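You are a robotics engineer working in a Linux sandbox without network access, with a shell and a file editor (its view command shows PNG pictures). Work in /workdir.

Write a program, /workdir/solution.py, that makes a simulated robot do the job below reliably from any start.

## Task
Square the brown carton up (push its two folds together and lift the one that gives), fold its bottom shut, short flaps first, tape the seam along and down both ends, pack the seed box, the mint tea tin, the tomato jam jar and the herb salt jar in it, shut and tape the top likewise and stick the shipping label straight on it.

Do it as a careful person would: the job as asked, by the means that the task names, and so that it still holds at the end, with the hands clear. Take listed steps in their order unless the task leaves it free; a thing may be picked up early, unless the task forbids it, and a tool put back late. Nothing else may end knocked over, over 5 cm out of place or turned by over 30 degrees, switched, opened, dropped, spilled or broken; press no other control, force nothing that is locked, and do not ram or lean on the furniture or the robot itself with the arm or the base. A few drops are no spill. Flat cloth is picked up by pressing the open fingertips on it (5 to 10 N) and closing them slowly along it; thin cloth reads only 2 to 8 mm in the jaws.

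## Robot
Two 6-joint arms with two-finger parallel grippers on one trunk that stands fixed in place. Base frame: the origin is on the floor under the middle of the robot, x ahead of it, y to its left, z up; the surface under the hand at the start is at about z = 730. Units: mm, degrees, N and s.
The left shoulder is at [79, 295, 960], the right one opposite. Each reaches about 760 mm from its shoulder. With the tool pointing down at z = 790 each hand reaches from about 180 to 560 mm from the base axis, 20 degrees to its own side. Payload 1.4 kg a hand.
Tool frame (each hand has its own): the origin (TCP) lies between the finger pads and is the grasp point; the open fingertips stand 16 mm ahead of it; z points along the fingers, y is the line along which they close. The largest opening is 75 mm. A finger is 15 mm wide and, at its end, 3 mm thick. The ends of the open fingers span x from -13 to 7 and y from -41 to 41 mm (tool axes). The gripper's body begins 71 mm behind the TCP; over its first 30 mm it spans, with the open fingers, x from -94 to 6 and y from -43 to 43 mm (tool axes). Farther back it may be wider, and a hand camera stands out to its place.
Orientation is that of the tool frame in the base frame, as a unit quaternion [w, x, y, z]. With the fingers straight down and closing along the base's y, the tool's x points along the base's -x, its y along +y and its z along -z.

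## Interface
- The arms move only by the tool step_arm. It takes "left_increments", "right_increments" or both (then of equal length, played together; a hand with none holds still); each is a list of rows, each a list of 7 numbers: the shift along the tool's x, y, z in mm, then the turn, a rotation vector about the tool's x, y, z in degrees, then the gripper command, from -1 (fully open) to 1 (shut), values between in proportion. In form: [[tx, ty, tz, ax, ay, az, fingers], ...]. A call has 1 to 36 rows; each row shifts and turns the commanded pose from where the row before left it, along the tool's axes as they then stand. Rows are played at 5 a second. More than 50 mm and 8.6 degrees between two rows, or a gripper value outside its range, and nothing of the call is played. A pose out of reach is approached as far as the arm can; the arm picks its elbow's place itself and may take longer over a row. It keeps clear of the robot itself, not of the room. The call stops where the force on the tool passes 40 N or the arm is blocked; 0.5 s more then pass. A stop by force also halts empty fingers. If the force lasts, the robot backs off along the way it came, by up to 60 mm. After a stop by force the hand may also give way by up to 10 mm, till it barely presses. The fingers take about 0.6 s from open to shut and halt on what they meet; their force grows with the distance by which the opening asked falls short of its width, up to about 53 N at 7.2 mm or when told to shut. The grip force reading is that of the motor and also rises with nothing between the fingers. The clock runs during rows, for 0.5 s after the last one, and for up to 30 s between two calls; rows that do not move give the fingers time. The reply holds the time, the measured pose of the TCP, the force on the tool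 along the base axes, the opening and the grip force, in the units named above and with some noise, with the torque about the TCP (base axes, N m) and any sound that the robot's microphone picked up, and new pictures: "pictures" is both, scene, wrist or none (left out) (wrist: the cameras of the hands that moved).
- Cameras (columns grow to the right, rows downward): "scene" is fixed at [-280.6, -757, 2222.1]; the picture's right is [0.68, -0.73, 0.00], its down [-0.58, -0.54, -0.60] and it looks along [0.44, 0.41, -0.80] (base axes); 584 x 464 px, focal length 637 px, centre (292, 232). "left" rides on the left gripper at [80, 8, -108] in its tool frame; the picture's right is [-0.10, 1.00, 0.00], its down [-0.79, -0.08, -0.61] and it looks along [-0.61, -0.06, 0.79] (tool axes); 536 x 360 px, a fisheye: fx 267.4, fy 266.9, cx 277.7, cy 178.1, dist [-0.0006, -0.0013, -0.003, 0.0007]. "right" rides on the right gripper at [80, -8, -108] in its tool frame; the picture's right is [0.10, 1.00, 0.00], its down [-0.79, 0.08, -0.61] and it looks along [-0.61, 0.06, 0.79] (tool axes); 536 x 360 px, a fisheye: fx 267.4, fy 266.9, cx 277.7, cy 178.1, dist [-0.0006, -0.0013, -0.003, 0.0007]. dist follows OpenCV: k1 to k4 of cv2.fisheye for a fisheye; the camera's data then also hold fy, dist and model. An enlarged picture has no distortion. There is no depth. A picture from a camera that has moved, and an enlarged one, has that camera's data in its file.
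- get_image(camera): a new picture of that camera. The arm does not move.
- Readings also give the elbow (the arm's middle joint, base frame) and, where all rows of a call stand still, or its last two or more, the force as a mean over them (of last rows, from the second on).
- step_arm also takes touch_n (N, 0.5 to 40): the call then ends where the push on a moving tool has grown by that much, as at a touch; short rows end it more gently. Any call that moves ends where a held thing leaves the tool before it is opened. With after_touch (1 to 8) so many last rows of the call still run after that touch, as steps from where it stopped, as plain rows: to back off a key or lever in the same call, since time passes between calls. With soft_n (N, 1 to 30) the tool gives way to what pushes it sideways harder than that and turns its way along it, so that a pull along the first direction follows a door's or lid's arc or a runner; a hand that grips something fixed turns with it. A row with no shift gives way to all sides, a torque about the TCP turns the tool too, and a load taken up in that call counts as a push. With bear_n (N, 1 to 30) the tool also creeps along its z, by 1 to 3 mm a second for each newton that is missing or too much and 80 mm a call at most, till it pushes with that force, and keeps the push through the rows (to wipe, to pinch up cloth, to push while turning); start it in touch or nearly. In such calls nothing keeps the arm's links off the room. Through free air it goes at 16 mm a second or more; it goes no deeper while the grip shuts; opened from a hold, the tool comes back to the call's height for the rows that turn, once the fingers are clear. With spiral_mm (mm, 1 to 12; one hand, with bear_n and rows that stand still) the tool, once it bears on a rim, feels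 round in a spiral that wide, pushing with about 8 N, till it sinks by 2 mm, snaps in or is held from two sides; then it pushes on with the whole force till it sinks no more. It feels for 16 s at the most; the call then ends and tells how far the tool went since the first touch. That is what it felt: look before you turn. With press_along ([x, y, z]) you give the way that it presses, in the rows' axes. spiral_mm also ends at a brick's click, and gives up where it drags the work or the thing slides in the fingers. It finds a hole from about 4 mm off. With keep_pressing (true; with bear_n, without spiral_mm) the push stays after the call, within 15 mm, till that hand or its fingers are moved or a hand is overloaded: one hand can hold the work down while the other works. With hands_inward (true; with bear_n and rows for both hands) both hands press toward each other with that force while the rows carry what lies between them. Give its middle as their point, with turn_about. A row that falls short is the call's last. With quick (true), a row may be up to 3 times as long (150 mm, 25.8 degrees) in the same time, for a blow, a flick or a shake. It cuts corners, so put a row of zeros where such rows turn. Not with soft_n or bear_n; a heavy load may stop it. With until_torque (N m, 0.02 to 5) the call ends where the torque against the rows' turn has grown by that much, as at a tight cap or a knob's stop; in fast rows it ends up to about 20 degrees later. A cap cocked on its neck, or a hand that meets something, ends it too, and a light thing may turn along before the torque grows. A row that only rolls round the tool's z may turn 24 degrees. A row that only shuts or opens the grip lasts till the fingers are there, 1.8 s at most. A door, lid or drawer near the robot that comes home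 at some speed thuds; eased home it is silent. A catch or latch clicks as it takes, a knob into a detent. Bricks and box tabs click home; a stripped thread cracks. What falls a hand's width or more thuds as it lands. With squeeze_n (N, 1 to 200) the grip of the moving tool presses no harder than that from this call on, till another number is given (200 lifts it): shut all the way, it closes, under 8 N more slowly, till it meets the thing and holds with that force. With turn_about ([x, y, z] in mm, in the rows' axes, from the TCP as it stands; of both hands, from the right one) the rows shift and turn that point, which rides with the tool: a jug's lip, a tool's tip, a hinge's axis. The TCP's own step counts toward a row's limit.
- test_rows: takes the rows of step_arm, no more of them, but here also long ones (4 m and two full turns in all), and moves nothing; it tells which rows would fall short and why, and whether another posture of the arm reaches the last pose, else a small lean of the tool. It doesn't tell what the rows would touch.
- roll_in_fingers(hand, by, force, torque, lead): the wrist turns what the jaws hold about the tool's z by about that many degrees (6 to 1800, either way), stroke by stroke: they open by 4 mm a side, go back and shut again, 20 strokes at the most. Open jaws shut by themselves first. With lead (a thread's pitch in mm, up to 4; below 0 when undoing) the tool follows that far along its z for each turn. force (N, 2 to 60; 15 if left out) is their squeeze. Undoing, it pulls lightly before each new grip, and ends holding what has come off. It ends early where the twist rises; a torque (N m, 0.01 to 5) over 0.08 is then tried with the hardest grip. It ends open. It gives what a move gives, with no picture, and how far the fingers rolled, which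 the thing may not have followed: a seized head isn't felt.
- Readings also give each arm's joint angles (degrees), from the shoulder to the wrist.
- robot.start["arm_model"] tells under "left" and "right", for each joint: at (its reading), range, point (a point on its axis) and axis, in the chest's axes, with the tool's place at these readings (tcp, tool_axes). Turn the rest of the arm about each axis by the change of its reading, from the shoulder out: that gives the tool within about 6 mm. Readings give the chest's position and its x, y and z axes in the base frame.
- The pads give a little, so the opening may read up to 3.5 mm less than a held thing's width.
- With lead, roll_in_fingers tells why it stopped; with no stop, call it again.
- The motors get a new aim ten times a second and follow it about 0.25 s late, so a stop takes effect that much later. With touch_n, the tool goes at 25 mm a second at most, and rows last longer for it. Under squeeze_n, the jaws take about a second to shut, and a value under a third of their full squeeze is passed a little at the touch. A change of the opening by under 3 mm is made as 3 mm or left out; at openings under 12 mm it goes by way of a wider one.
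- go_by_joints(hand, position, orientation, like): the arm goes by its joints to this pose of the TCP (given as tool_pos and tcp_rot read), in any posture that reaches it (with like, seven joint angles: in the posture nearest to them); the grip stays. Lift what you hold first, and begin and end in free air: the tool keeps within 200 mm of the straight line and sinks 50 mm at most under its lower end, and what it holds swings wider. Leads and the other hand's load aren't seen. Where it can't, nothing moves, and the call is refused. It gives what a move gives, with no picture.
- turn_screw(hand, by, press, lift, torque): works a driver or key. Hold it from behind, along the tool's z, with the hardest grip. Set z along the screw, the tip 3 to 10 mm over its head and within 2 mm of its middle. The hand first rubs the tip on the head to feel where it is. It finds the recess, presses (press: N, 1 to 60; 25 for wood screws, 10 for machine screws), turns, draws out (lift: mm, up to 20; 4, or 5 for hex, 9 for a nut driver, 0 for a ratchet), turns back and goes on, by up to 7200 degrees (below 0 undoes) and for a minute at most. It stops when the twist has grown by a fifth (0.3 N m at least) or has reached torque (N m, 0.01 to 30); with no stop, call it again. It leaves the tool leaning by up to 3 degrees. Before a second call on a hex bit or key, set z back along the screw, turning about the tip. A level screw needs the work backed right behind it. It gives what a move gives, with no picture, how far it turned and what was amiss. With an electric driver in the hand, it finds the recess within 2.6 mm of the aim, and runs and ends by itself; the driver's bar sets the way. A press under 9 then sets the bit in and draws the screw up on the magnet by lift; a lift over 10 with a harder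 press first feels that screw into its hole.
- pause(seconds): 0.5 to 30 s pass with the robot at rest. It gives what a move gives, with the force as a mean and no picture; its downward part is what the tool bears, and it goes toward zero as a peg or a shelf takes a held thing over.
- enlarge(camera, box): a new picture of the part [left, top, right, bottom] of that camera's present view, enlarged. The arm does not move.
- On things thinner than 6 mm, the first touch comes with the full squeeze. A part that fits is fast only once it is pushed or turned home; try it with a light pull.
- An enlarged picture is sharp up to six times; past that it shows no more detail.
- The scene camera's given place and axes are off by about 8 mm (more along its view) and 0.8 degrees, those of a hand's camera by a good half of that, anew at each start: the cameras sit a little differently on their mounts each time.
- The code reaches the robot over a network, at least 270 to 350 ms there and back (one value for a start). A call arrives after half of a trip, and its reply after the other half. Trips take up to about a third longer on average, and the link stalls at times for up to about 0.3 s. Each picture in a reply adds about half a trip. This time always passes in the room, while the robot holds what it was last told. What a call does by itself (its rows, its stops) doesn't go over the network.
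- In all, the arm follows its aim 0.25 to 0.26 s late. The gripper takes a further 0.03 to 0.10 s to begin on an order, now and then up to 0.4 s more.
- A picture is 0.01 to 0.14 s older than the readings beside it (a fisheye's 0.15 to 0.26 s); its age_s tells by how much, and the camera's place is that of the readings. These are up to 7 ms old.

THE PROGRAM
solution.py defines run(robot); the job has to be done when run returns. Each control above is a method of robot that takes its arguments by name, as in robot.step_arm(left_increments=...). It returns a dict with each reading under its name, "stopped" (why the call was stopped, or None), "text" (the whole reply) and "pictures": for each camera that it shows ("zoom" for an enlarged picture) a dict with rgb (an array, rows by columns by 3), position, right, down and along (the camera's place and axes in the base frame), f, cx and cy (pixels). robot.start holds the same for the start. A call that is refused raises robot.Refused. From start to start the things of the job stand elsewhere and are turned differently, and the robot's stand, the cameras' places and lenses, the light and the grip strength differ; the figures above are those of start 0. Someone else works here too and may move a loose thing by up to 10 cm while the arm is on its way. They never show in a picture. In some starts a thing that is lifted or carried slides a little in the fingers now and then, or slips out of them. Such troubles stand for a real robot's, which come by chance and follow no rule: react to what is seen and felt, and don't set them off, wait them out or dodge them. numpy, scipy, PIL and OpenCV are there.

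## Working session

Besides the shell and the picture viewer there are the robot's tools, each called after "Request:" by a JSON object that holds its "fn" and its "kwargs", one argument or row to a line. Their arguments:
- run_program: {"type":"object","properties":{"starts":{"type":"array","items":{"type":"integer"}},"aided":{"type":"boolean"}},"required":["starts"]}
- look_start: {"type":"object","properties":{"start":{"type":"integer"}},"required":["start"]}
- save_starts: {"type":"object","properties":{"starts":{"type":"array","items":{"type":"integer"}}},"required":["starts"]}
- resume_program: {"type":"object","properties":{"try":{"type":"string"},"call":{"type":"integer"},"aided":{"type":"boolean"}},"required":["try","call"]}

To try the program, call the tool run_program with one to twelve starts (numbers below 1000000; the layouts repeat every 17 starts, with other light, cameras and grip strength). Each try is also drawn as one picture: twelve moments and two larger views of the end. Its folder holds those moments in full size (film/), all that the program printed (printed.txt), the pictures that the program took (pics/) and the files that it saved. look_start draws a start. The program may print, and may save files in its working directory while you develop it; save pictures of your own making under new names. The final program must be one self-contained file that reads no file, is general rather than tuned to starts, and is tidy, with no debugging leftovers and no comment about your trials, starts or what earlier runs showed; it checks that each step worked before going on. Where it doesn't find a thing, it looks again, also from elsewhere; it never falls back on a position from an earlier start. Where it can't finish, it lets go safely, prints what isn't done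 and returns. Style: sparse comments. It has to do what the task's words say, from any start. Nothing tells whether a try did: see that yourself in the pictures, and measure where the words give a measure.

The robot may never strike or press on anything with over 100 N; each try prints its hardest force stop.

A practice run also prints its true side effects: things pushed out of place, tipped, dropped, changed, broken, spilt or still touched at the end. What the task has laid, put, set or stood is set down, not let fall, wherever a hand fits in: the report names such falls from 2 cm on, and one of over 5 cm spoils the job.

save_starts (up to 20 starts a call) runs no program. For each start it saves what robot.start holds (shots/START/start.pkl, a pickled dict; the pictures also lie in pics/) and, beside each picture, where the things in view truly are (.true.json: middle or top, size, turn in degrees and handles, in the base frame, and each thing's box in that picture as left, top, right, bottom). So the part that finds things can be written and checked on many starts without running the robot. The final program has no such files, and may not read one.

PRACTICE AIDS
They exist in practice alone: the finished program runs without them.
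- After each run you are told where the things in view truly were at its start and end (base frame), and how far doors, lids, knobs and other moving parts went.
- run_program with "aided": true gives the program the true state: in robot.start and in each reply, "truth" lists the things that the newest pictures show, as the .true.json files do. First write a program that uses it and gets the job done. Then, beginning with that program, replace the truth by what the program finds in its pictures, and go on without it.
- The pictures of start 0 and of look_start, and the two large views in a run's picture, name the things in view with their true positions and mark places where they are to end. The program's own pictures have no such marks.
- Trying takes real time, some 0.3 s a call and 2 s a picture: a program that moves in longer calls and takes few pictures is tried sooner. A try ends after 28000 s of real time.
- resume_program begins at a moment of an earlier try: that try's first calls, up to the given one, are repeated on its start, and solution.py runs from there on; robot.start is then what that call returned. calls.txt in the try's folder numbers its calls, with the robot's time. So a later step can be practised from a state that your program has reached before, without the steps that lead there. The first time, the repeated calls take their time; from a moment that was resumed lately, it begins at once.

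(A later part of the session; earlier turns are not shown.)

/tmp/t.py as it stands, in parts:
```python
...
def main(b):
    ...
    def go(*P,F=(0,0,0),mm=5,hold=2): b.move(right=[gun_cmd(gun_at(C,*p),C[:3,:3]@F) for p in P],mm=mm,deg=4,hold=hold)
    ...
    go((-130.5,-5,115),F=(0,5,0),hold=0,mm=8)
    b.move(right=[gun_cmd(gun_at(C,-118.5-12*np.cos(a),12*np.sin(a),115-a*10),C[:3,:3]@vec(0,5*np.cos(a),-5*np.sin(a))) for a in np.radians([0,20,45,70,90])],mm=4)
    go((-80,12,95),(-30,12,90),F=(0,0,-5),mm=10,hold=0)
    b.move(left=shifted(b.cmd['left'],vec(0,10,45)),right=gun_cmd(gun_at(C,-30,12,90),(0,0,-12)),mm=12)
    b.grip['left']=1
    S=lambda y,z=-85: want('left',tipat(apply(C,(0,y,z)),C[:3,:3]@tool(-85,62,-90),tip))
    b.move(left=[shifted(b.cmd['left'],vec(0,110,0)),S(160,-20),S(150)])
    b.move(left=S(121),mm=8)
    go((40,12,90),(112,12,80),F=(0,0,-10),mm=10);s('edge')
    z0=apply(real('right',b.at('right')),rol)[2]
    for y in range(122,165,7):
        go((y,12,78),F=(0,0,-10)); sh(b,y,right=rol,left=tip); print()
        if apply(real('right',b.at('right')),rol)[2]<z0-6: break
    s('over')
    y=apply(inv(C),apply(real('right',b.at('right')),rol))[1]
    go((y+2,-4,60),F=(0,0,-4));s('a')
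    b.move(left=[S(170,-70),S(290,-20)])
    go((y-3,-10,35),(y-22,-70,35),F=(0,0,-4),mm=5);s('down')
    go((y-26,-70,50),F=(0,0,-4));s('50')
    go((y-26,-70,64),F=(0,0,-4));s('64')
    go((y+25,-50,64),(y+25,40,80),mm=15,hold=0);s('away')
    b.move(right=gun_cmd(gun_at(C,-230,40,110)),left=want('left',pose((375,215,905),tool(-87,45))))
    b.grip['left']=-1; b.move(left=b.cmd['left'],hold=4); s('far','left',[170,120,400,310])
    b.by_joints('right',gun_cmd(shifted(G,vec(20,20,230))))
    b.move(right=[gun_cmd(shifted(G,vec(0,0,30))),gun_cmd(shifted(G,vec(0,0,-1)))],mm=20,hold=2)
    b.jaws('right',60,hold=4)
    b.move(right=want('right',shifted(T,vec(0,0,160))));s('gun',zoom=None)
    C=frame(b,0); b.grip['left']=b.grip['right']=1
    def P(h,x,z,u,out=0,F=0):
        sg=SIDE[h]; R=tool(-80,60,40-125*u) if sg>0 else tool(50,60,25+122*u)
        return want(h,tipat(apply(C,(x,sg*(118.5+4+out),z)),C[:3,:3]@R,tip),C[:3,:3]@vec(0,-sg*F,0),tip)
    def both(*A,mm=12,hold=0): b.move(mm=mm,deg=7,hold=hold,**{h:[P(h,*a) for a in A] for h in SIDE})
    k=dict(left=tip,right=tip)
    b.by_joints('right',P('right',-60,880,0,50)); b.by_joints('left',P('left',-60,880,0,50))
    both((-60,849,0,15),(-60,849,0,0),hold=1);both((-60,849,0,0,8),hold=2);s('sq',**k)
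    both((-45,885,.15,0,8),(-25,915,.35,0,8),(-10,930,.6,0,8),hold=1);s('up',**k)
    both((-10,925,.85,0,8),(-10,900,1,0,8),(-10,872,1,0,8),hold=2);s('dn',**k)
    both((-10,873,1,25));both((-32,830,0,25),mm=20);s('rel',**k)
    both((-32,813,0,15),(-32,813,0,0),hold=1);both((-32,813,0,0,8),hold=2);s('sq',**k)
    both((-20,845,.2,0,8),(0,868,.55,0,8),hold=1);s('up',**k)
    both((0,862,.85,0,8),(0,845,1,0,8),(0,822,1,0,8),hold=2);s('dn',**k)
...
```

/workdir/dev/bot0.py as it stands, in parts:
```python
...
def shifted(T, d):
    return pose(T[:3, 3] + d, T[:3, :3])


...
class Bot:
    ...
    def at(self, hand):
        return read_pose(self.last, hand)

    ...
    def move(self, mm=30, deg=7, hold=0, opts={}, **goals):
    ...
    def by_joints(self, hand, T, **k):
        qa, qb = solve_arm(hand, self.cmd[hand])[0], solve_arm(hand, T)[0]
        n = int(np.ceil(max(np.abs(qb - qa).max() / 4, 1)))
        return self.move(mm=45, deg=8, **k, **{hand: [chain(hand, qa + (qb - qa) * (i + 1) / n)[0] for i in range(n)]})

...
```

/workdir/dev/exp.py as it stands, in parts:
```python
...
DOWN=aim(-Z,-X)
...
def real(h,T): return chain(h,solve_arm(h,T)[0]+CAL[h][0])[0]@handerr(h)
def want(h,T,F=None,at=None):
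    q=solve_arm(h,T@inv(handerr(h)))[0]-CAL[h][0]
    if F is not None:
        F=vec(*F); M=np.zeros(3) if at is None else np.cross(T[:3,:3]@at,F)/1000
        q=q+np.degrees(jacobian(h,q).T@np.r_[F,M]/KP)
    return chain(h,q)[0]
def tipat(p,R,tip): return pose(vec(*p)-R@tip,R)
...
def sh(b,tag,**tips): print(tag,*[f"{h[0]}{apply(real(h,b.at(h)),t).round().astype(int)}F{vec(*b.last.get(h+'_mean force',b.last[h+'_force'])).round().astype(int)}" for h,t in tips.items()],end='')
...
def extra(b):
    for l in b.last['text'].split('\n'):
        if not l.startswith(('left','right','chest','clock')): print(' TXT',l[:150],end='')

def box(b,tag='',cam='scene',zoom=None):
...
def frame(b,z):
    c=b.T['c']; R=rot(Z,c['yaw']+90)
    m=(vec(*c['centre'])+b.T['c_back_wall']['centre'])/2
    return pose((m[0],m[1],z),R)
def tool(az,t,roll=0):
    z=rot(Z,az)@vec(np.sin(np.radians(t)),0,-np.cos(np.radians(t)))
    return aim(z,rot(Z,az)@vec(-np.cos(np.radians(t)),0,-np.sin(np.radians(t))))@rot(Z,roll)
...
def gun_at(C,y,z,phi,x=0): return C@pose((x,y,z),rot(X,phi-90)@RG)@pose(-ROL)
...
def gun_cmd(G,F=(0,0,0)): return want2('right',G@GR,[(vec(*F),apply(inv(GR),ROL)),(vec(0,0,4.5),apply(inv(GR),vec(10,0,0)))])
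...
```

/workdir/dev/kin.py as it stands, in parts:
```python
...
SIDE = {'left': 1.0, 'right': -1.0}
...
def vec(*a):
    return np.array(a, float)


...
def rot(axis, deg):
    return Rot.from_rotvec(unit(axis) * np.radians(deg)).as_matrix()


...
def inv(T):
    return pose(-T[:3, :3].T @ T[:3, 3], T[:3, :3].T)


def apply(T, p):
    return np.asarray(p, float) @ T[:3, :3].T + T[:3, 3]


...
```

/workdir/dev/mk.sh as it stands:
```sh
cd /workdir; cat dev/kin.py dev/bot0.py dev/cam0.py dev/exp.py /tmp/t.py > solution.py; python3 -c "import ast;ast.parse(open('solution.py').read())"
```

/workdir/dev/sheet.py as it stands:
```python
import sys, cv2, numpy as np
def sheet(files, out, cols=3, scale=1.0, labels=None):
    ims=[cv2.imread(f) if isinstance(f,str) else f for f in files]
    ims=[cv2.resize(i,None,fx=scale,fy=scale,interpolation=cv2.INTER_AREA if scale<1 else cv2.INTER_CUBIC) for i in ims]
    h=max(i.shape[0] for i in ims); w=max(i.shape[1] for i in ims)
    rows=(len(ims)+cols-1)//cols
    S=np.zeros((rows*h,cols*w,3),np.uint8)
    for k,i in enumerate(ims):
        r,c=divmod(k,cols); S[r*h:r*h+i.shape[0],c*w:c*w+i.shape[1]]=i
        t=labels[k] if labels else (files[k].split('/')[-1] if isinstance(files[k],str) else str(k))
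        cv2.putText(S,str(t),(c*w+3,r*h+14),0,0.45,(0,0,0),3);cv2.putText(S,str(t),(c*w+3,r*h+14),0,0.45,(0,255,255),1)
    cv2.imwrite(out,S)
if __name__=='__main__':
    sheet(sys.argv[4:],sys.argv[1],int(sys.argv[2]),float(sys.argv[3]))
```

Request:
{"fn": "resume_program", "kwargs": {
  "try": "runs/045_start4",
  "call": 103,
  "aided": true
}}

```text
start 4: the program ran to its end; ended at 344 s after 61 calls; force stops 0; side effects: none; picture: runs/051_start4/film.png
truly, at the start (base frame, mm): brown carton middle [410.0, -137.0, 732.0], turned -90.0 degrees; seed box middle [415.0, 60.0, 745.0], turned -82.0 degrees; brown carton inside top [365.0, -137.0, 813.0], turned -90.0 degrees; mint tea tin middle [280.0, 249.0, 762.0], turned 134.0 degrees; tomato jam jar middle [281.0, 71.0, 761.0], turned -89.0 degrees; herb salt jar middle [371.0, 170.0, 759.0], turned 123.0 degrees; shipping label middle [545.0, 128.0, 805.0], turned -90.0 degrees; brown carton left bottom flap middle [323.0, -102.0, 738.0], turned to 0.0 degrees (shut 90.0, open 0.0); brown carton front bottom flap middle [319.0, -137.0, 732.0], turned to 0.0 degrees (shut 90.0, open 0.0); brown carton left wall middle [410.0, -102.0, 738.0], turned to 2.0 degrees (shut 90.0, open 0.0); brown carton back bottom flap middle [319.0, -297.0, 741.0], turned to 0.0 degrees (shut 90.0, open 0.0); brown carton left top flap middle [497.0, -102.0, 738.0], turned to 0.0 degrees (shut 90.0, open 0.0); brown carton back wall middle [410.0, -297.0, 741.0], turned to 178.0 degrees (shut 90.0, open 0.0); brown carton front top flap middle [501.0, -137.0, 732.0], turned to 0.0 degrees (shut 90.0, open 0.0); brown carton right bottom flap middle [323.0, -332.0, 735.0], turned to -0.0 degrees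 (shut 90.0, open 0.0); brown carton right wall middle [410.0, -332.0, 735.0], turned to 2.0 degrees (shut 90.0, open 0.0)
truly, at the end (base frame, mm): brown carton middle [691.0, -222.0, 788.0], turned -91.0 degrees; seed box middle [415.0, 60.0, 745.0], turned -82.0 degrees; mint tea tin middle [280.0, 249.0, 762.0], turned 134.0 degrees; tomato jam jar middle [281.0, 71.0, 761.0], turned -89.0 degrees; herb salt jar middle [371.0, 170.0, 759.0], turned 123.0 degrees; shipping label middle [545.0, 128.0, 805.0], turned -90.0 degrees; red tape gun middle [438.0, -533.0, 759.0], turned 28.0 degrees; brown carton right top flap middle [605.0, -337.0, 873.0], turned to 0.1 degrees (shut 90.0, open 0.0); brown carton back top flap middle [525.0, -218.0, 874.0], turned to 0.4 degrees (shut 90.0, open 0.0); brown carton right wall middle [608.0, -337.0, 785.0], turned to 90.5 degrees (shut 90.0, open 0.0); brown carton left top flap middle [608.0, -103.0, 873.0], turned to 0.0 degrees (shut 90.0, open 0.0); brown carton back wall middle [528.0, -218.0, 782.0], turned to 89.5 degrees (shut 90.0, open 0.0); brown carton right bottom flap middle [611.0, -296.0, 738.0], turned to 89.7 degrees (shut 90.0, open 0.0); brown carton left wall middle [611.0, -103.0, 785.0], turned to 90.5 degrees (shut 90.0, open 0.0); label feeder middle [571.0, 128.0, 767.0], turned -90.0 degrees; brown carton back bottom flap middle [570.0, -219.0, 732.0], turned to 88.1 degrees (shut 90.0, open 0.0)
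truly, parts that move: brown carton left bottom flap turns from 90 (shut) to 0 (open) degrees: 0 at the start, 0 to 90 on the way, 89.7 at the end; brown carton front bottom flap turns from 90 (shut) to 0 (open) degrees: 0 at the start, 0 to 90.3 on the way, 90 at the end; brown carton left wall turns from 90 (shut) to 0 (open) degrees: 2 at the start, 2 to 90.5 on the way, 90.5 at the end; brown carton back bottom flap turns from 90 (shut) to 0 (open) degrees: 0 at the start, 0 to 88.2 on the way, 88.1 at the end; brown carton left top flap turns from 90 (shut) to 0 (open) degrees: 0 at the start, 0 to 0 on the way, 0 at the end; brown carton back wall turns from 90 (shut) to 0 (open) degrees: 178 at the start, 89.5 to 178 on the way, 89.5 at the end; brown carton front top flap turns from 90 (shut) to 0 (open) degrees: 0 at the start, -0.2 to 3.6 on the way, 0.6 at the end; brown carton right bottom flap turns from 90 (shut) to 0 (open) degrees: -0 at the start, -0 to 90 on the way, 89.7 at the end
resumed 192.4 192.4
21.8
edge r[391 -55 926]F[ 0 -2  4] TXT heard: rip, rip, rip[ 322 -178  861]90 l[388 -51 861] b[ 484 -156  861]
122 r[390 -43 926]F[ 0 -2  4] l[385 -46 830]F[-1  1  1]
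129 r[375 -52 905]F[-1 -1 -4] l[385 -46 830]F[-1  1  1]
over r[375 -52 905]F[-1 -1 -4][ 323 -197  861]90 l[388 -69 861] b[ 485 -173  861]
a r[384 -45 900]F[-1 -1 -4] TXT heard: snap[ 323 -197  861]90 l[388 -69 861] b[ 485 -173  861]
down r[388 -60 830]F[ 0  1 -2][ 325 -206  861]90 l[389 -78 861] b[ 486 -181  861]
50 r[390 -68 835]F[ 1  3 -5][ 327 -224  861]90 l[390 -95 861] b[ 489 -197  861]
64 r[388 -75 836]F[ 1  3 -5][ 331 -248  861]90 l[ 394 -120  861] b[ 492 -222  861]
away r[388 -28 954]F[ 0  0 -6][ 331 -248  861]90 l[ 394 -120  861] b[ 492 -222  861]
far r[ 428 -395  949]F[-2  2 -5][ 331 -248  861]90 l[ 394 -120  861]
gun r[ 587 -517  917]F[ 1  0 -1][ 331 -248  861]90 l[ 394 -120  861] b[ 492 -222  861]
sq l[ 332 -127  854]F[-2  7  1] r[ 369 -362  846]F[ 1 -7  1][ 331 -248  861]90 l[ 394 -119  861]
up l[ 384 -125  946]F[-2  2  0] r[ 417 -349  933]F[-2  3  1][ 691 -222  788]92 b[ 528 -218  782] l[ 611 -103  785]
dn l[ 383 -122  884]F[0 0 1] r[ 417 -349  876]F[0 0 1][ 691 -222  788]92 b[ 528 -218  782] l[ 611 -103  785]
rel l[354 -92 829]F[0 0 1] r[ 402 -383  830]F[ 1 -2 -1][ 691 -222  788]92 b[ 528 -218  782] l[ 611 -103  785]
sq l[ 360 -131  828]F[0 1 1] r[ 391 -347  816]F[ 0  0 -1][ 691 -222  788]92 b[ 528 -218  782] l[ 611 -103  785]
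up l[ 396 -125  885]F[-2  2  1] r[ 427 -345  873]F[-2  2  1][ 691 -222  788]92 b[ 528 -218  782] l[ 611 -103  785]
dn l[ 394 -121  833]F[0 0 1] r[ 426 -347  826]F[0 0 1][ 691 -222  788]92 b[ 528 -218  782] l[ 611 -103  785]
  bw=90 [ 528 -218  782] ax[0.03, 0.0, -1.0] c[ 691 -222  788]y-91 rb=90
```

```bash
cd /workdir; python3 dev/sheet.py dev/v/a.png 4 0.75 $(ls runs/051_start4/pics/*zoom.png | head -12)
```

```text
(no output)
```

View /workdir/dev/v/a.png

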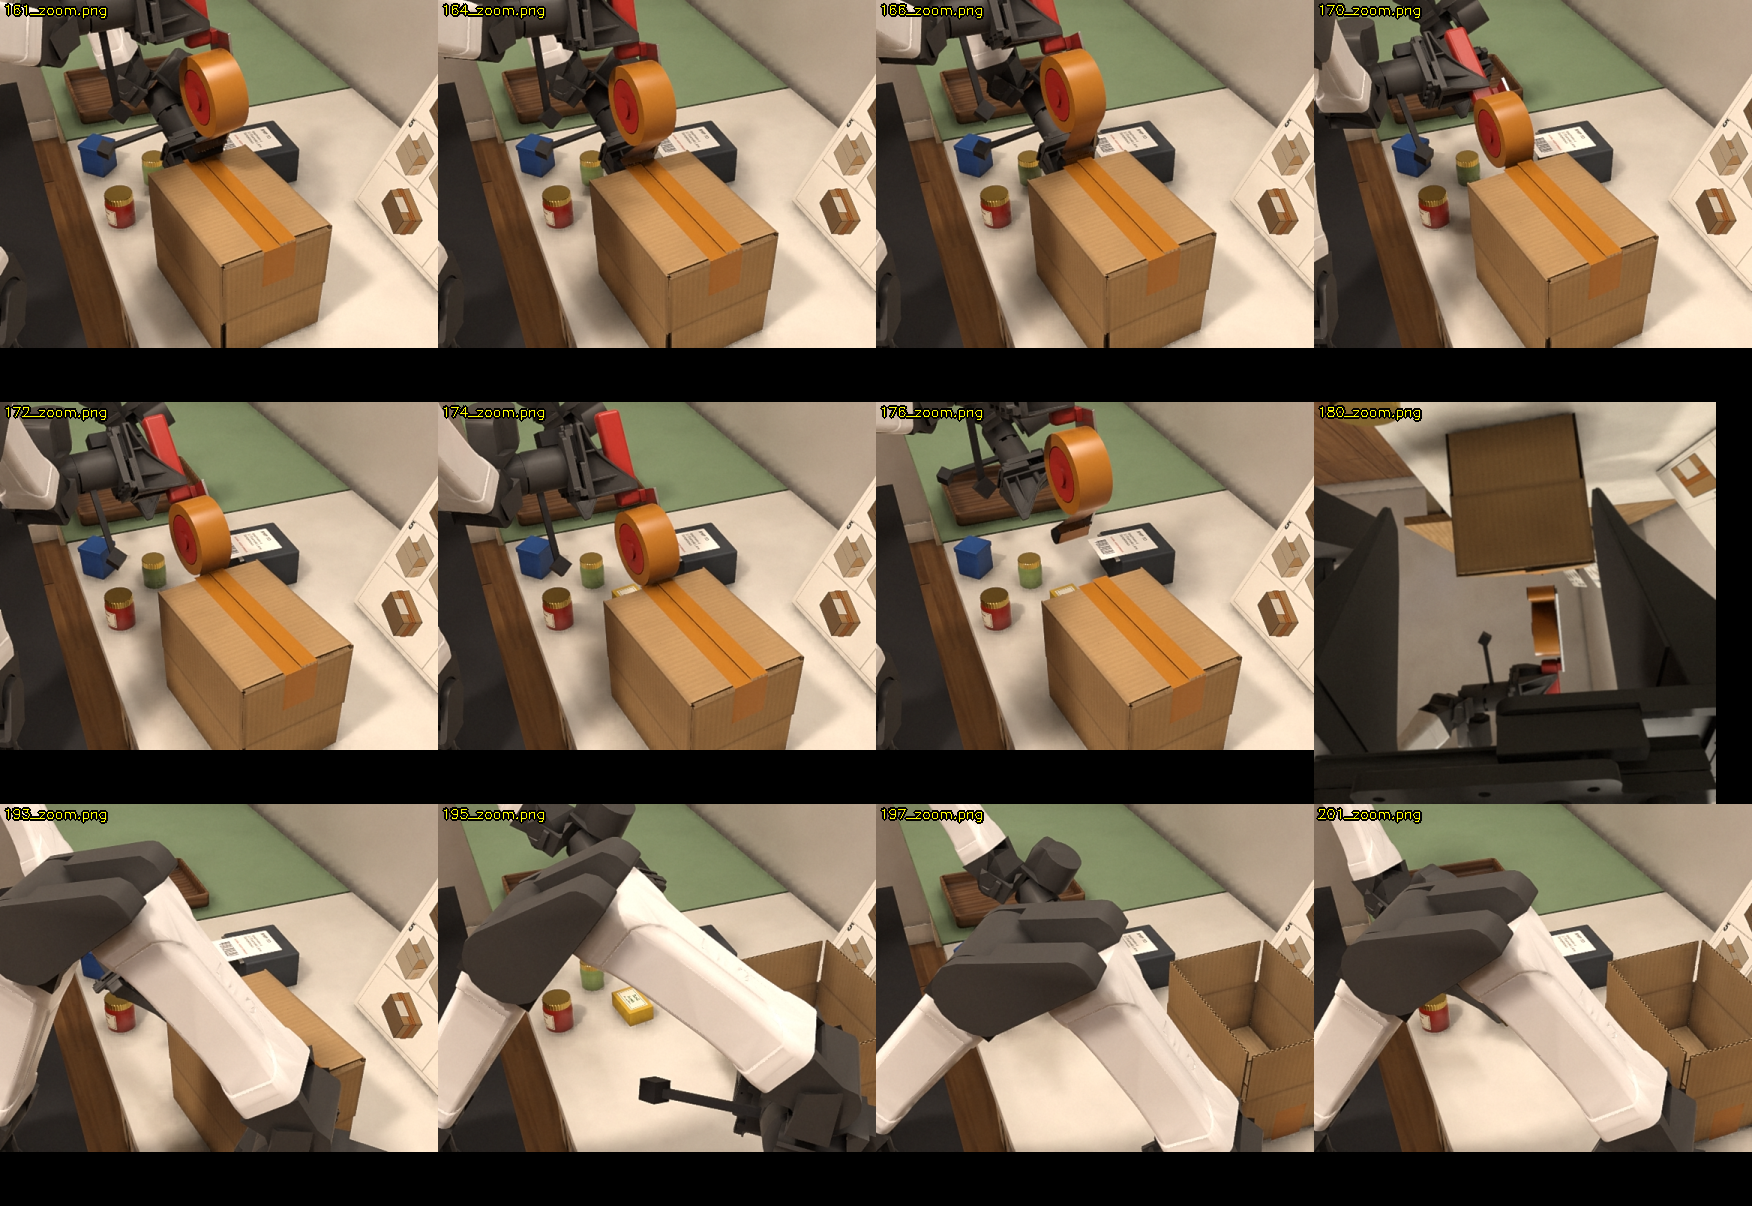

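```bash
cd /workdir
python3 - <<'EOF'
s=open('/tmp/t.py').read()
a=s.index("    go((40,12,90),(112,12,80)"); e=s.index("    b.move(right=gun_cmd(gun_at(C,-230,40,110))")
s=s[:a]+'''    go((40,12,90),(100,12,85),F=(0,0,-8),mm=10,hold=0)
    go((118,12,80),F=(0,0,-3),hold=0)
    y=144
    for k in range(4):
        go((y,12,80)); p=apply(inv(C),apply(real('right',b.at('right')),rol)); w=apply(inv(C),apply(real('left',b.at('left')),tip)); print(p,w)
        if p[1]-w[1]>11: break
        y+=15-(p[1]-w[1])
    s('over'); y=w[1]-2.5+17
    go((y,12,75),hold=0)
    b.move(left=[S(170,-70),S(290,-20)])
    go((y,12,35));s('rot')
    go((y-4,-15,35),F=(0,0,-2));s('a')
    go((y-22,-60,35),F=(0,0,-4),mm=5);s('down')
    go((y-24,-62,52),F=(0,0,-4));s('52')
    go((y-22,-64,68),F=(0,0,-4));s('68')
    go((y+25,-50,64),(y+25,40,80),mm=15,hold=0);s('away')
'''+s[e:]
a=s.index("    def P(h,x,z,u")
s=s[:a]+'''    def P(h,x,z,u,out=0,F=0):
        sg=SIDE[h]; R=tool(-85,62,0) if sg>0 else tool(62,55,150)
        return want(h,tipat(apply(C,(x,sg*(118.5+3+out),z)),C[:3,:3]@R,tip),C[:3,:3]@vec(0,-sg*F,0),tip)
    def both(*A,mm=8,hold=0): b.move(mm=mm,deg=7,hold=hold,**{h:[P(h,*a) for a in A] for h in SIDE})
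    k=dict(left=tip,right=tip)
    b.by_joints('right',P('right',-45,880,0,50)); b.by_joints('left',P('left',-45,880,0,50))
    both((-45,849,0,15),(-45,849,0,0),hold=1);both((-45,849,0,0,12),hold=2);s('sq',**k)
    for x,z in((-35,865),(-20,885),(-5,905),(0,925),(0,905),(0,880),(0,858)):
        both((x,z,0,0,12),hold=2);s(z,**k)
        if abs(b.last['left_mean force'][1])<3: return
    both((0,858,0,25));box(b)
'''
open('/tmp/t.py','w').write(s)
EOF
sh dev/mk.sh; python3 dev/dry.py 045_start4 103
```

```text
 | IK problems: 0
```

Request:
{"fn": "resume_program", "kwargs": {
  "try": "runs/045_start4",
  "call": 103,
  "aided": true
}}

```text
start 4: the program ran to its end; ended at 323 s after 54 calls; force stops 0; side effects: none; picture: runs/052_start4/film.png
truly, at the start (base frame, mm): brown carton middle [410.0, -137.0, 732.0], turned -90.0 degrees; seed box middle [415.0, 60.0, 745.0], turned -82.0 degrees; brown carton inside top [365.0, -137.0, 813.0], turned -90.0 degrees; mint tea tin middle [280.0, 249.0, 762.0], turned 134.0 degrees; tomato jam jar middle [281.0, 71.0, 761.0], turned -89.0 degrees; herb salt jar middle [371.0, 170.0, 759.0], turned 123.0 degrees; shipping label middle [545.0, 128.0, 805.0], turned -90.0 degrees; brown carton left bottom flap middle [323.0, -102.0, 738.0], turned to 0.0 degrees (shut 90.0, open 0.0); brown carton front bottom flap middle [319.0, -137.0, 732.0], turned to 0.0 degrees (shut 90.0, open 0.0); brown carton left wall middle [410.0, -102.0, 738.0], turned to 2.0 degrees (shut 90.0, open 0.0); brown carton back bottom flap middle [319.0, -297.0, 741.0], turned to 0.0 degrees (shut 90.0, open 0.0); brown carton left top flap middle [497.0, -102.0, 738.0], turned to 0.0 degrees (shut 90.0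, open 0.0); brown carton back wall middle [410.0, -297.0, 741.0], turned to 178.0 degrees (shut 90.0, open 0.0); brown carton front top flap middle [501.0, -137.0, 732.0], turned to 0.0 degrees (shut 90.0, open 0.0); brown carton right bottom flap middle [323.0, -332.0, 735.0], turned to -0.0 degrees (shut 90.0, open 0.0); brown carton right wall middle [410.0, -332.0, 735.0], turned to 2.0 degrees (shut 90.0, open 0.0)
truly, at the end (base frame, mm): brown carton middle [329.0, -219.0, 861.0], turned -81.0 degrees; brown carton inside top [409.0, -206.0, 906.0], turned -81.0 degrees; mint tea tin middle [280.0, 249.0, 762.0], turned 134.0 degrees; tomato jam jar middle [281.0, 71.0, 761.0], turned -89.0 degrees; herb salt jar middle [371.0, 170.0, 759.0], turned 123.0 degrees; shipping label middle [545.0, 128.0, 805.0], turned -90.0 degrees; brown carton right bottom flap middle [421.0, -280.0, 908.0], turned to 89.7 degrees (shut 90.0, open 0.0); brown carton left bottom flap middle [397.0, -130.0, 908.0], turned to 89.7 degrees (shut 90.0, open 0.0); brown carton right wall middle [428.0, -320.0, 861.0], turned to 90.4 degrees (shut 90.0, open 0.0); brown carton left wall middle [391.0, -89.0, 861.0], turned to 90.4 degrees (shut 90.0, open 0.0); brown carton front bottom flap middle [369.0, -212.0, 912.0], turned to 90.0 degrees (shut 90.0, open 0.0); brown carton back bottom flap middle [450.0, -197.0, 914.0], turned to 87.8 degrees (shut 90.0, open 0.0); brown carton right top flap middle [428.0, -320.0, 774.0], turned to 0.2 degrees (shut 90.0, open 0.0); brown carton back wall middle [490.0, -191.0, 861.0], turned to 89.6 degrees (shut 90.0, open 0.0); brown carton left top flap middle [391.0, -89.0, 774.0], turned to 0.0 degrees (shut 90.0, open 0.0); brown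 carton front top flap middle [329.0, -219.0, 770.0], turned to 0.4 degrees (shut 90.0, open 0.0)
truly, parts that move: brown carton left bottom flap turns from 90 (shut) to 0 (open) degrees: 0 at the start, 0 to 90 on the way, 89.7 at the end; brown carton front bottom flap turns from 90 (shut) to 0 (open) degrees: 0 at the start, 0 to 90.3 on the way, 90 at the end; brown carton left wall turns from 90 (shut) to 0 (open) degrees: 2 at the start, 2 to 90.5 on the way, 90.4 at the end; brown carton back bottom flap turns from 90 (shut) to 0 (open) degrees: 0 at the start, 0 to 88.1 on the way, 87.8 at the end; brown carton left top flap turns from 90 (shut) to 0 (open) degrees: 0 at the start, 0 to 0 on the way, 0 at the end; brown carton back wall turns from 90 (shut) to 0 (open) degrees: 178 at the start, 89.5 to 178 on the way, 89.6 at the end; brown carton front top flap turns from 90 (shut) to 0 (open) degrees: 0 at the start, 0 to 3.6 on the way, 0.4 at the end; brown carton right bottom flap turns from 90 (shut) to 0 (open) degrees: -0 at the start, -0 to 90 on the way, 89.7 at the end
resumed 192.4 192.4
21.8
[ -3.3 142.1   6.3] [ -1.3 122.8 -83.8]
over r[381 -26 921]F[-1 -3 -5][ 322 -178  861]90 l[389 -51 861] b[ 484 -156  861]
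rot r[386 -30 925]F[-1 -3 -4][ 322 -178  861]90 l[389 -51 861] b[ 484 -156  861]
a r[386 -32 895]F[ 0  0 -3][ 322 -178  861]90 l[389 -51 861] b[ 484 -156  861]
down r[386 -42 842]F[ 0  0 -3][ 323 -185  861]90 l[389 -58 861] b[ 485 -163  861]
52 r[387 -47 843]F[ 1  3 -5][ 325 -196  861]90 l[389 -68 861] b[ 486 -172  861]
68 r[385 -50 844]F[ 1  3 -4][ 328 -222  861]90 l[391 -93 861] b[ 490 -195  861]
away r[385  -8 953]F[ 0  1 -5] TXT heard: snap[ 328 -222  861]90 l[391 -93 861] b[ 490 -195  861]
far r[ 429 -395  951]F[-2  2 -5][ 328 -222  861]90 l[391 -93 861]
gun r[ 587 -517  919]F[ 0  0 -1][ 328 -222  861]90 l[391 -93 861]
sq l[343 -98 851]F[-3 11 -1] r[ 383 -334  845]F[  2 -10   0][ 328 -221  861]90 l[391 -92 861] b[ 489 -194  861]
865 l[354 -97 866]F[-2  8 -2] r[ 393 -333  858]F[  2 -10  -2][ 327 -222  861]90 l[389 -93 861] b[ 488 -194  861]
885 l[369 -95 886]F[-2  9 -2] r[ 409 -330  878]F[ 2 -9 -2][ 327 -222  861]90 l[389 -93 861] b[ 488 -194  861]
905 l[384 -92 905]F[-2  8 -2] r[ 424 -328  898]F[ 2 -9 -2][ 327 -221  863]90 l[389 -92 865] b[ 489 -194  863]
925 l[ 391 -104  942]F[ 0  0 -2] r[ 422 -317  927]F[ 0 -1 -2][ 329 -219  861]90 l[391 -89 861] b[ 490 -191  861]
```

```bash
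cd /workdir; python3 dev/sheet.py dev/v/a.png 4 0.75 $(ls runs/052_start4/pics/*zoom.png | sed -n '1,3p;5,13p')
```

```text
(no output)
```

View /workdir/dev/v/a.png

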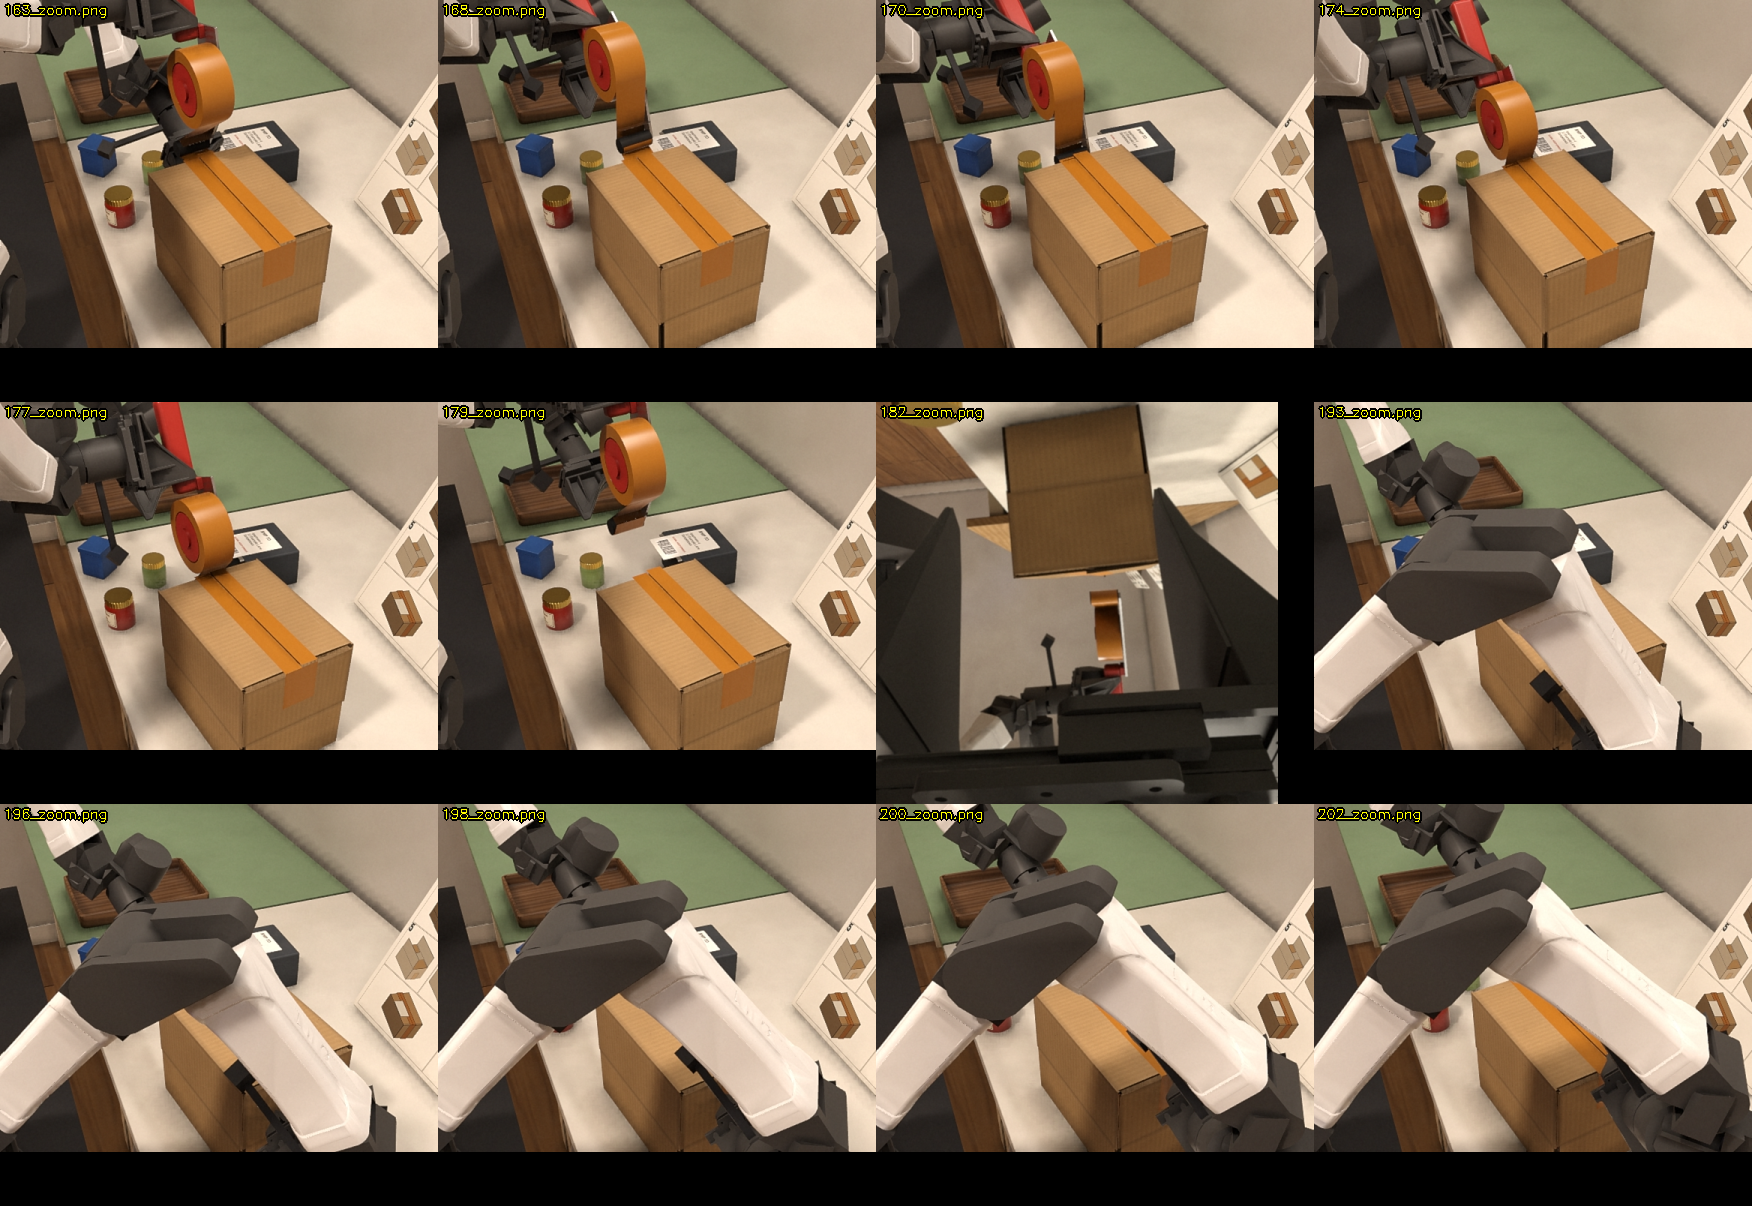

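```bash
cd /workdir
for r in 036 020; do awk '/^FROM|^def main/{f=1} f' runs/${r}_start4/solution.py; cat runs/${r}_start4/printed.txt | cut -c1-200; done
```

```text
def main(b):
    b.grip['right']=b.grip['left']=1
    def cp(tag):
        r=b.robot.get_image(camera='scene'); c=[t for t in r['truth'] if t['name']=='brown carton']; print(' c',c and (c[0]['centre'][:2],c[0]['yaw']))
    tl=vec(4,-3,16)
    Lp=lambda z,F=None: want('left',tipat((410,-60,z),rot(X,-15)@rot(Y,-10)@DOWN,tl),F,tl)
    b.move(left=Lp(800))
    for name,R,tip in (('end',DOWN,vec(0,0,16)),('flat',rot(Y,-30)@DOWN,vec(7,0,16)),('side',rot(X,30)@DOWN,vec(0,3,16))):
        P=lambda x,y,z,F=None: want('right',tipat((x,y,z),R,tip),F,tip)
        for pin in (0,1):
            b.move(right=P(410,-240,760),left=Lp(760))
            b.move(right=P(410,-240,742),left=Lp(738 if pin else 760),mm=6)
            b.move(right=P(410,-240,742,(0,0,-12)),left=Lp(738,(0,0,-25)) if pin else Lp(760),mm=6,hold=3);sh(b,name+str(pin),right=tip)
            d=(lambda k:(410+k,-240)) if name=='side' else (lambda k:(410,-240+k))
            for k in ((40,0) if not pin else (25,50)):
                b.move(right=P(*d(k),742,(0,0,-12)),mm=4,hold=2);sh(b,'',right=tip)
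                if k==40: cp('')
            if pin: cp('')
            b.move(right=shifted(b.at('right'),vec(0,0,25)),left=Lp(760))
end0 r[ 409 -241  740]F[1 0 8] r[ 408 -212  740]F[-2 -4  7] c ([406.0, -112.0], -89.0)
 r[ 408 -227  740]F[1 5 8]end1 r[ 409 -239  740]F[-1  0  7] r[ 409 -228  740]F[-2 -5  7] r[ 408 -206  740]F[-1 -4  6] c ([407.0, -122.0], -89.0)
flat0 r[ 401 -241  739]F[0 0 9] r[ 402 -212  739]F[-1 -4  8] c ([402.0, -98.0], -86.0)
 r[ 403 -230  739]F[1 3 5]flat1 r[ 401 -241  739]F[0 0 6] r[ 401 -233  739]F[-1 -6  9] r[ 401 -208  739]F[-2 -6  9] c ([401.0, -111.0], -86.0)
side0 r[ 408 -244  740]F[1 0 9] r[ 433 -245  740]F[-6  0  8] c ([416.0, -113.0], -83.0)
 r[ 428 -245  739]F[ 6 -3 15]side1 r[ 408 -244  740]F[-1 -1 10] r[ 415 -245  741]F[-6  0  7] r[ 438 -246  741]F[-7  1  7] c ([416.0, -113.0], -83.0)
FROM='019_start4'
def main(b):
    RL=lambda p: rot(Y,p)@rot(X,-45)@rot(Y,-20)@DOWN
    RR=lambda p: rot(Y,p)@rot(X,42)@rot(Y,-20)@DOWN
    tl,tr=vec(7,-3,16),vec(7,3,16); tl,tr=vec(-7,-3,16),vec(-7,3,16)
    tl,tr=vec(7,-3,16),vec(7,3,16)
    yl,yr=-47,-284
    def go(x,z,d,F,p=0,**k):
        b.move(left=want('left',tipat((x,yl+d,z),RL(p),tl),(0,-F,0),tl),right=want('right',tipat((x,yr-d,z),RR(p),tr),(0,F,0),tr),**k)
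    go(372,900,25,0);go(372,814,20,0,hold=2);go(372,814,0,0,hold=2,mm=5);sh(b,'',left=tl,right=tr)
    go(372,814,0,6,hold=3,mm=4);sh(b,'',left=tl,right=tr);look(b)
    for x,z in ((375,850),(385,885),(400,910),(408,925),(408,945),(408,905),(408,897)):
        go(x,z,0,6,hold=3,mm=8);sh(b,z,left=tl,right=tr);look(b)
    go(408,897,25,0,hold=3,mm=5);look(b)
resumed 78.8 78.8
 l[371 -47 814]F[-2  1  1] r[ 371 -285  812]F[ 2 -2 -1] l[370 -50 816]F[0 4 1] r[ 372 -281  814]F[ 1 -5 -1]  lw=88 [408 -48 814] ax[-1.0, -0.01, 0.0]
850 l[374 -50 851]F[ 0  3 -2] r[ 375 -281  848]F[ 0 -4 -2]  lw=84 [408 -48 838] ax[-0.98, -0.01, 0.2]
885 l[385 -57 892]F[ 0  0 -2] r[ 383 -277  886]F[ 0 -1 -2]  lw=70 [399 -47 813] ax[-1.0, -0.08, 0.0]
910 l[399 -57 917]F[ 0  0 -2] r[ 398 -274  915]F[-1  0 -1]  lw=79 [402 -27 813] ax[-1.0, -0.07, 0.0]
925 l[407 -57 931]F[ 0  0 -2] r[ 406 -274  931]F[-3  1  0]  lw=79 [402 -27 813] ax[-1.0, -0.07, 0.0]
945 l[407 -57 951]F[ 0  0 -2] r[ 406 -274  948]F[ 0  0 -2]  lw=79 [402 -27 813] ax[-1.0, -0.07, 0.0]
905 l[405 -56 914]F[0 0 1] r[ 405 -274  912]F[0 0 1]  lw=79 [402 -27 813] ax[-1.0, -0.07, 0.0]
897 l[405 -56 907]F[0 0 2] r[ 405 -273  903]F[0 0 1]  lw=79 [402 -27 813] ax[-1.0, -0.07, 0.0]
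  lw=79 [402 -27 813] ax[-1.0, -0.07, 0.0]
```

```bash
cd /workdir; cat > /tmp/t.py <<'EOF'
FROM='045_start4'
def main(b):
    tip=vec(0,0,16)
    def s(tag):
        sh(b,tag,left=tip,right=tip);extra(b);r=b.robot.get_image(camera='scene')
        T={t['name']:t for t in r['truth']}; b.T={**getattr(b,'T',{}),**{n.replace('brown carton','c').replace(' flap','').replace(' ','_'):t for n,t in T.items()}}
        print(*[f"{n[13:14]}{vec(*t['centre']).astype(int)}" for n,t in T.items() if n in('brown carton left wall','brown carton','brown carton right wall')])
    b.move(left=shifted(b.cmd['left'],vec(0,10,70)),right=shifted(b.cmd['right'],vec(0,-40,10)),mm=10)
    b.move(left=shifted(b.cmd['left'],vec(0,130,0)))
    s('free');C=frame(b,0)
    for name,RL,RR,F,w in (('a',tool(-85,62,0),tool(62,55,150),12,0),('b',tool(-85,62,0),tool(62,55,150),5,0),('c',rot(X,-45)@rot(Y,-20)@DOWN,rot(X,42)@rot(Y,-20)@DOWN,8,0),('d',tool(-85,80,-90),tool(62,75,90),8,0),('e',tool(-90,60,0),tool(90,44,180),8,50)):
        b.grip['left']=b.grip['right']=1-2*w/75
        def P(h,z,out=0,F=0):
            sg=SIDE[h]
            return want(h,tipat(apply(C,(0,sg*(118.5+3+out),z)),C[:3,:3]@(RL if sg>0 else RR),tip),C[:3,:3]@vec(0,-sg*F,0),tip)
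        def both(*A,mm=8,hold=0): b.move(mm=mm,deg=7,hold=hold,**{h:[P(h,*a) for a in A] for h in SIDE})
        if name=='a': b.by_joints('right',P('right',960,70))
        both((860,45),mm=25);both((850,0),hold=1);both((850,0,F),hold=2)
        both((875,0,F),hold=2);s(name)
        both((875,0,F),hold=10);s('  ')
        both((852,0,F),(852,0),(860,45))
EOF
sh dev/mk.sh; python3 dev/dry.py 045_start4 103
```

```text
 | IK problems: 0
```

Request:
{"fn": "resume_program", "kwargs": {
  "try": "runs/045_start4",
  "call": 103,
  "aided": true
}}

```text
start 4: the program ran to its end; ended at 279 s after 44 calls; force stops 0; side effects: none; picture: runs/053_start4/film.png
truly, at the start (base frame, mm): brown carton middle [410.0, -137.0, 732.0], turned -90.0 degrees; seed box middle [415.0, 60.0, 745.0], turned -82.0 degrees; brown carton inside top [365.0, -137.0, 813.0], turned -90.0 degrees; mint tea tin middle [280.0, 249.0, 762.0], turned 134.0 degrees; tomato jam jar middle [281.0, 71.0, 761.0], turned -89.0 degrees; herb salt jar middle [371.0, 170.0, 759.0], turned 123.0 degrees; shipping label middle [545.0, 128.0, 805.0], turned -90.0 degrees; brown carton left bottom flap middle [323.0, -102.0, 738.0], turned to 0.0 degrees (shut 90.0, open 0.0); brown carton front bottom flap middle [319.0, -137.0, 732.0], turned to 0.0 degrees (shut 90.0, open 0.0); brown carton left wall middle [410.0, -102.0, 738.0], turned to 2.0 degrees (shut 90.0, open 0.0); brown carton back bottom flap middle [319.0, -297.0, 741.0], turned to 0.0 degrees (shut 90.0, open 0.0); brown carton left top flap middle [497.0, -102.0, 738.0], turned to 0.0 degrees (shut 90.0, open 0.0); brown carton back wall middle [410.0, -297.0, 741.0], turned to 178.0 degrees (shut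 90.0, open 0.0); brown carton front top flap middle [501.0, -137.0, 732.0], turned to 0.0 degrees (shut 90.0, open 0.0); brown carton right bottom flap middle [323.0, -332.0, 735.0], turned to -0.0 degrees (shut 90.0, open 0.0); brown carton right wall middle [410.0, -332.0, 735.0], turned to 2.0 degrees (shut 90.0, open 0.0)
truly, at the end (base frame, mm): brown carton middle [319.0, -176.0, 861.0], turned -83.0 degrees; brown carton inside top [400.0, -166.0, 906.0], turned -83.0 degrees; mint tea tin middle [280.0, 249.0, 762.0], turned 134.0 degrees; shipping label middle [545.0, 128.0, 805.0], turned -90.0 degrees; brown carton left wall middle [386.0, -50.0, 861.0], turned to 89.9 degrees (shut 90.0, open 0.0); brown carton right wall middle [415.0, -282.0, 861.0], turned to 89.9 degrees (shut 90.0, open 0.0); brown carton right bottom flap middle [409.0, -242.0, 910.0], turned to 87.1 degrees (shut 90.0, open 0.0); brown carton left bottom flap middle [391.0, -91.0, 910.0], turned to 87.1 degrees (shut 90.0, open 0.0); brown carton left top flap middle [386.0, -50.0, 774.0], turned to 0.0 degrees (shut 90.0, open 0.0); brown carton right top flap middle [414.0, -282.0, 774.0], turned to 0.2 degrees (shut 90.0, open 0.0); brown carton back wall middle [481.0, -156.0, 861.0], turned to 90.1 degrees (shut 90.0, open 0.0); brown carton back bottom flap middle [450.0, -160.0, 938.0], turned to 50.4 degrees (shut 90.0, open 0.0); brown carton front bottom flap middle [350.0, -172.0, 938.0], turned to 50.3 degrees (shut 90.0, open 0.0); brown carton front top flap middle [320.0, -176.0, 770.0], turned to 1.2 degrees (shut 90.0, open 0.0); brown carton back top flap middle [481.0, -156.0, 770.0], turned to 0.8 degrees (shut 90.0, open 0.0); red tape gun middle [444.0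, -550.0, 759.0], turned 5.0 degrees
truly, parts that move: brown carton left bottom flap turns from 90 (shut) to 0 (open) degrees: 0 at the start, 0 to 90 on the way, 87.1 at the end; brown carton front bottom flap turns from 90 (shut) to 0 (open) degrees: 0 at the start, 0 to 90.3 on the way, 50.3 at the end; brown carton left wall turns from 90 (shut) to 0 (open) degrees: 2 at the start, 2 to 90.5 on the way, 89.9 at the end; brown carton back bottom flap turns from 90 (shut) to 0 (open) degrees: 0 at the start, 0 to 88.1 on the way, 50.4 at the end; brown carton left top flap turns from 90 (shut) to 0 (open) degrees: 0 at the start, 0 to 0 on the way, 0 at the end; brown carton back wall turns from 90 (shut) to 0 (open) degrees: 178 at the start, 89.5 to 178 on the way, 90.1 at the end; brown carton front top flap turns from 90 (shut) to 0 (open) degrees: 0 at the start, 0 to 2.3 on the way, 1.2 at the end; brown carton right bottom flap turns from 90 (shut) to 0 (open) degrees: -0 at the start, -0 to 90 on the way, 87.1 at the end
resumed 192.4 192.4
free l[394  66 933]F[ 2 -1  1] r[ 439 -206  984]F[-2  1 -1][ 320 -178  861] l[387 -51 861] r[ 417 -283  861]
a l[384 -50 875]F[-1  9 -2] r[ 418 -286  870]F[ 1 -9 -1][ 319 -179  861] r[ 417 -282  861] l[383 -51 861]
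   l[384 -50 875]F[-1  9 -2] r[ 418 -286  871]F[ 1 -9 -1][ 319 -179  861] r[ 417 -282  861] l[383 -51 861]
b l[387 -48 876]F[-1  3 -2] r[ 417 -288  871]F[ 1 -4 -2][ 319 -179  861] r[ 417 -282  861] l[383 -51 861]
   l[385 -49 875]F[ 2  3 -1] r[ 417 -288  871]F[ 1 -4 -2][ 319 -179  861] r[ 417 -282  861] l[383 -51 861]
c l[385 -50 875]F[-1  5 -2] r[ 416 -284  872]F[ 1 -4 -2][ 325 -178  904] r[ 421 -281  880] l[384 -50 880]
   l[385 -50 875]F[-1  5 -2] r[ 416 -284  873]F[ 1 -5 -2][ 326 -178  905] r[ 421 -281  880] l[384 -50 881]
d l[386 -48 875]F[ 1  3 -3] r[ 415 -284  871]F[ 1 -4 -2][ 318 -178  884] l[380 -49 885] r[ 418 -280  883]
   l[386 -48 875]F[ 1  3 -3] r[ 415 -284  872]F[ 1 -4 -2][ 318 -178  885] l[380 -49 885] r[ 418 -280  883]
e l[386 -48 874]F[-1  6 -2] r[ 417 -286  871]F[ 1 -6 -1][ 319 -177  861] r[ 415 -283  861] l[386 -51 861]
   l[386 -48 875]F[-1  6 -2] r[ 417 -286  871]F[ 1 -6 -1][ 319 -177  861] r[ 415 -283  861] l[386 -51 861]
```

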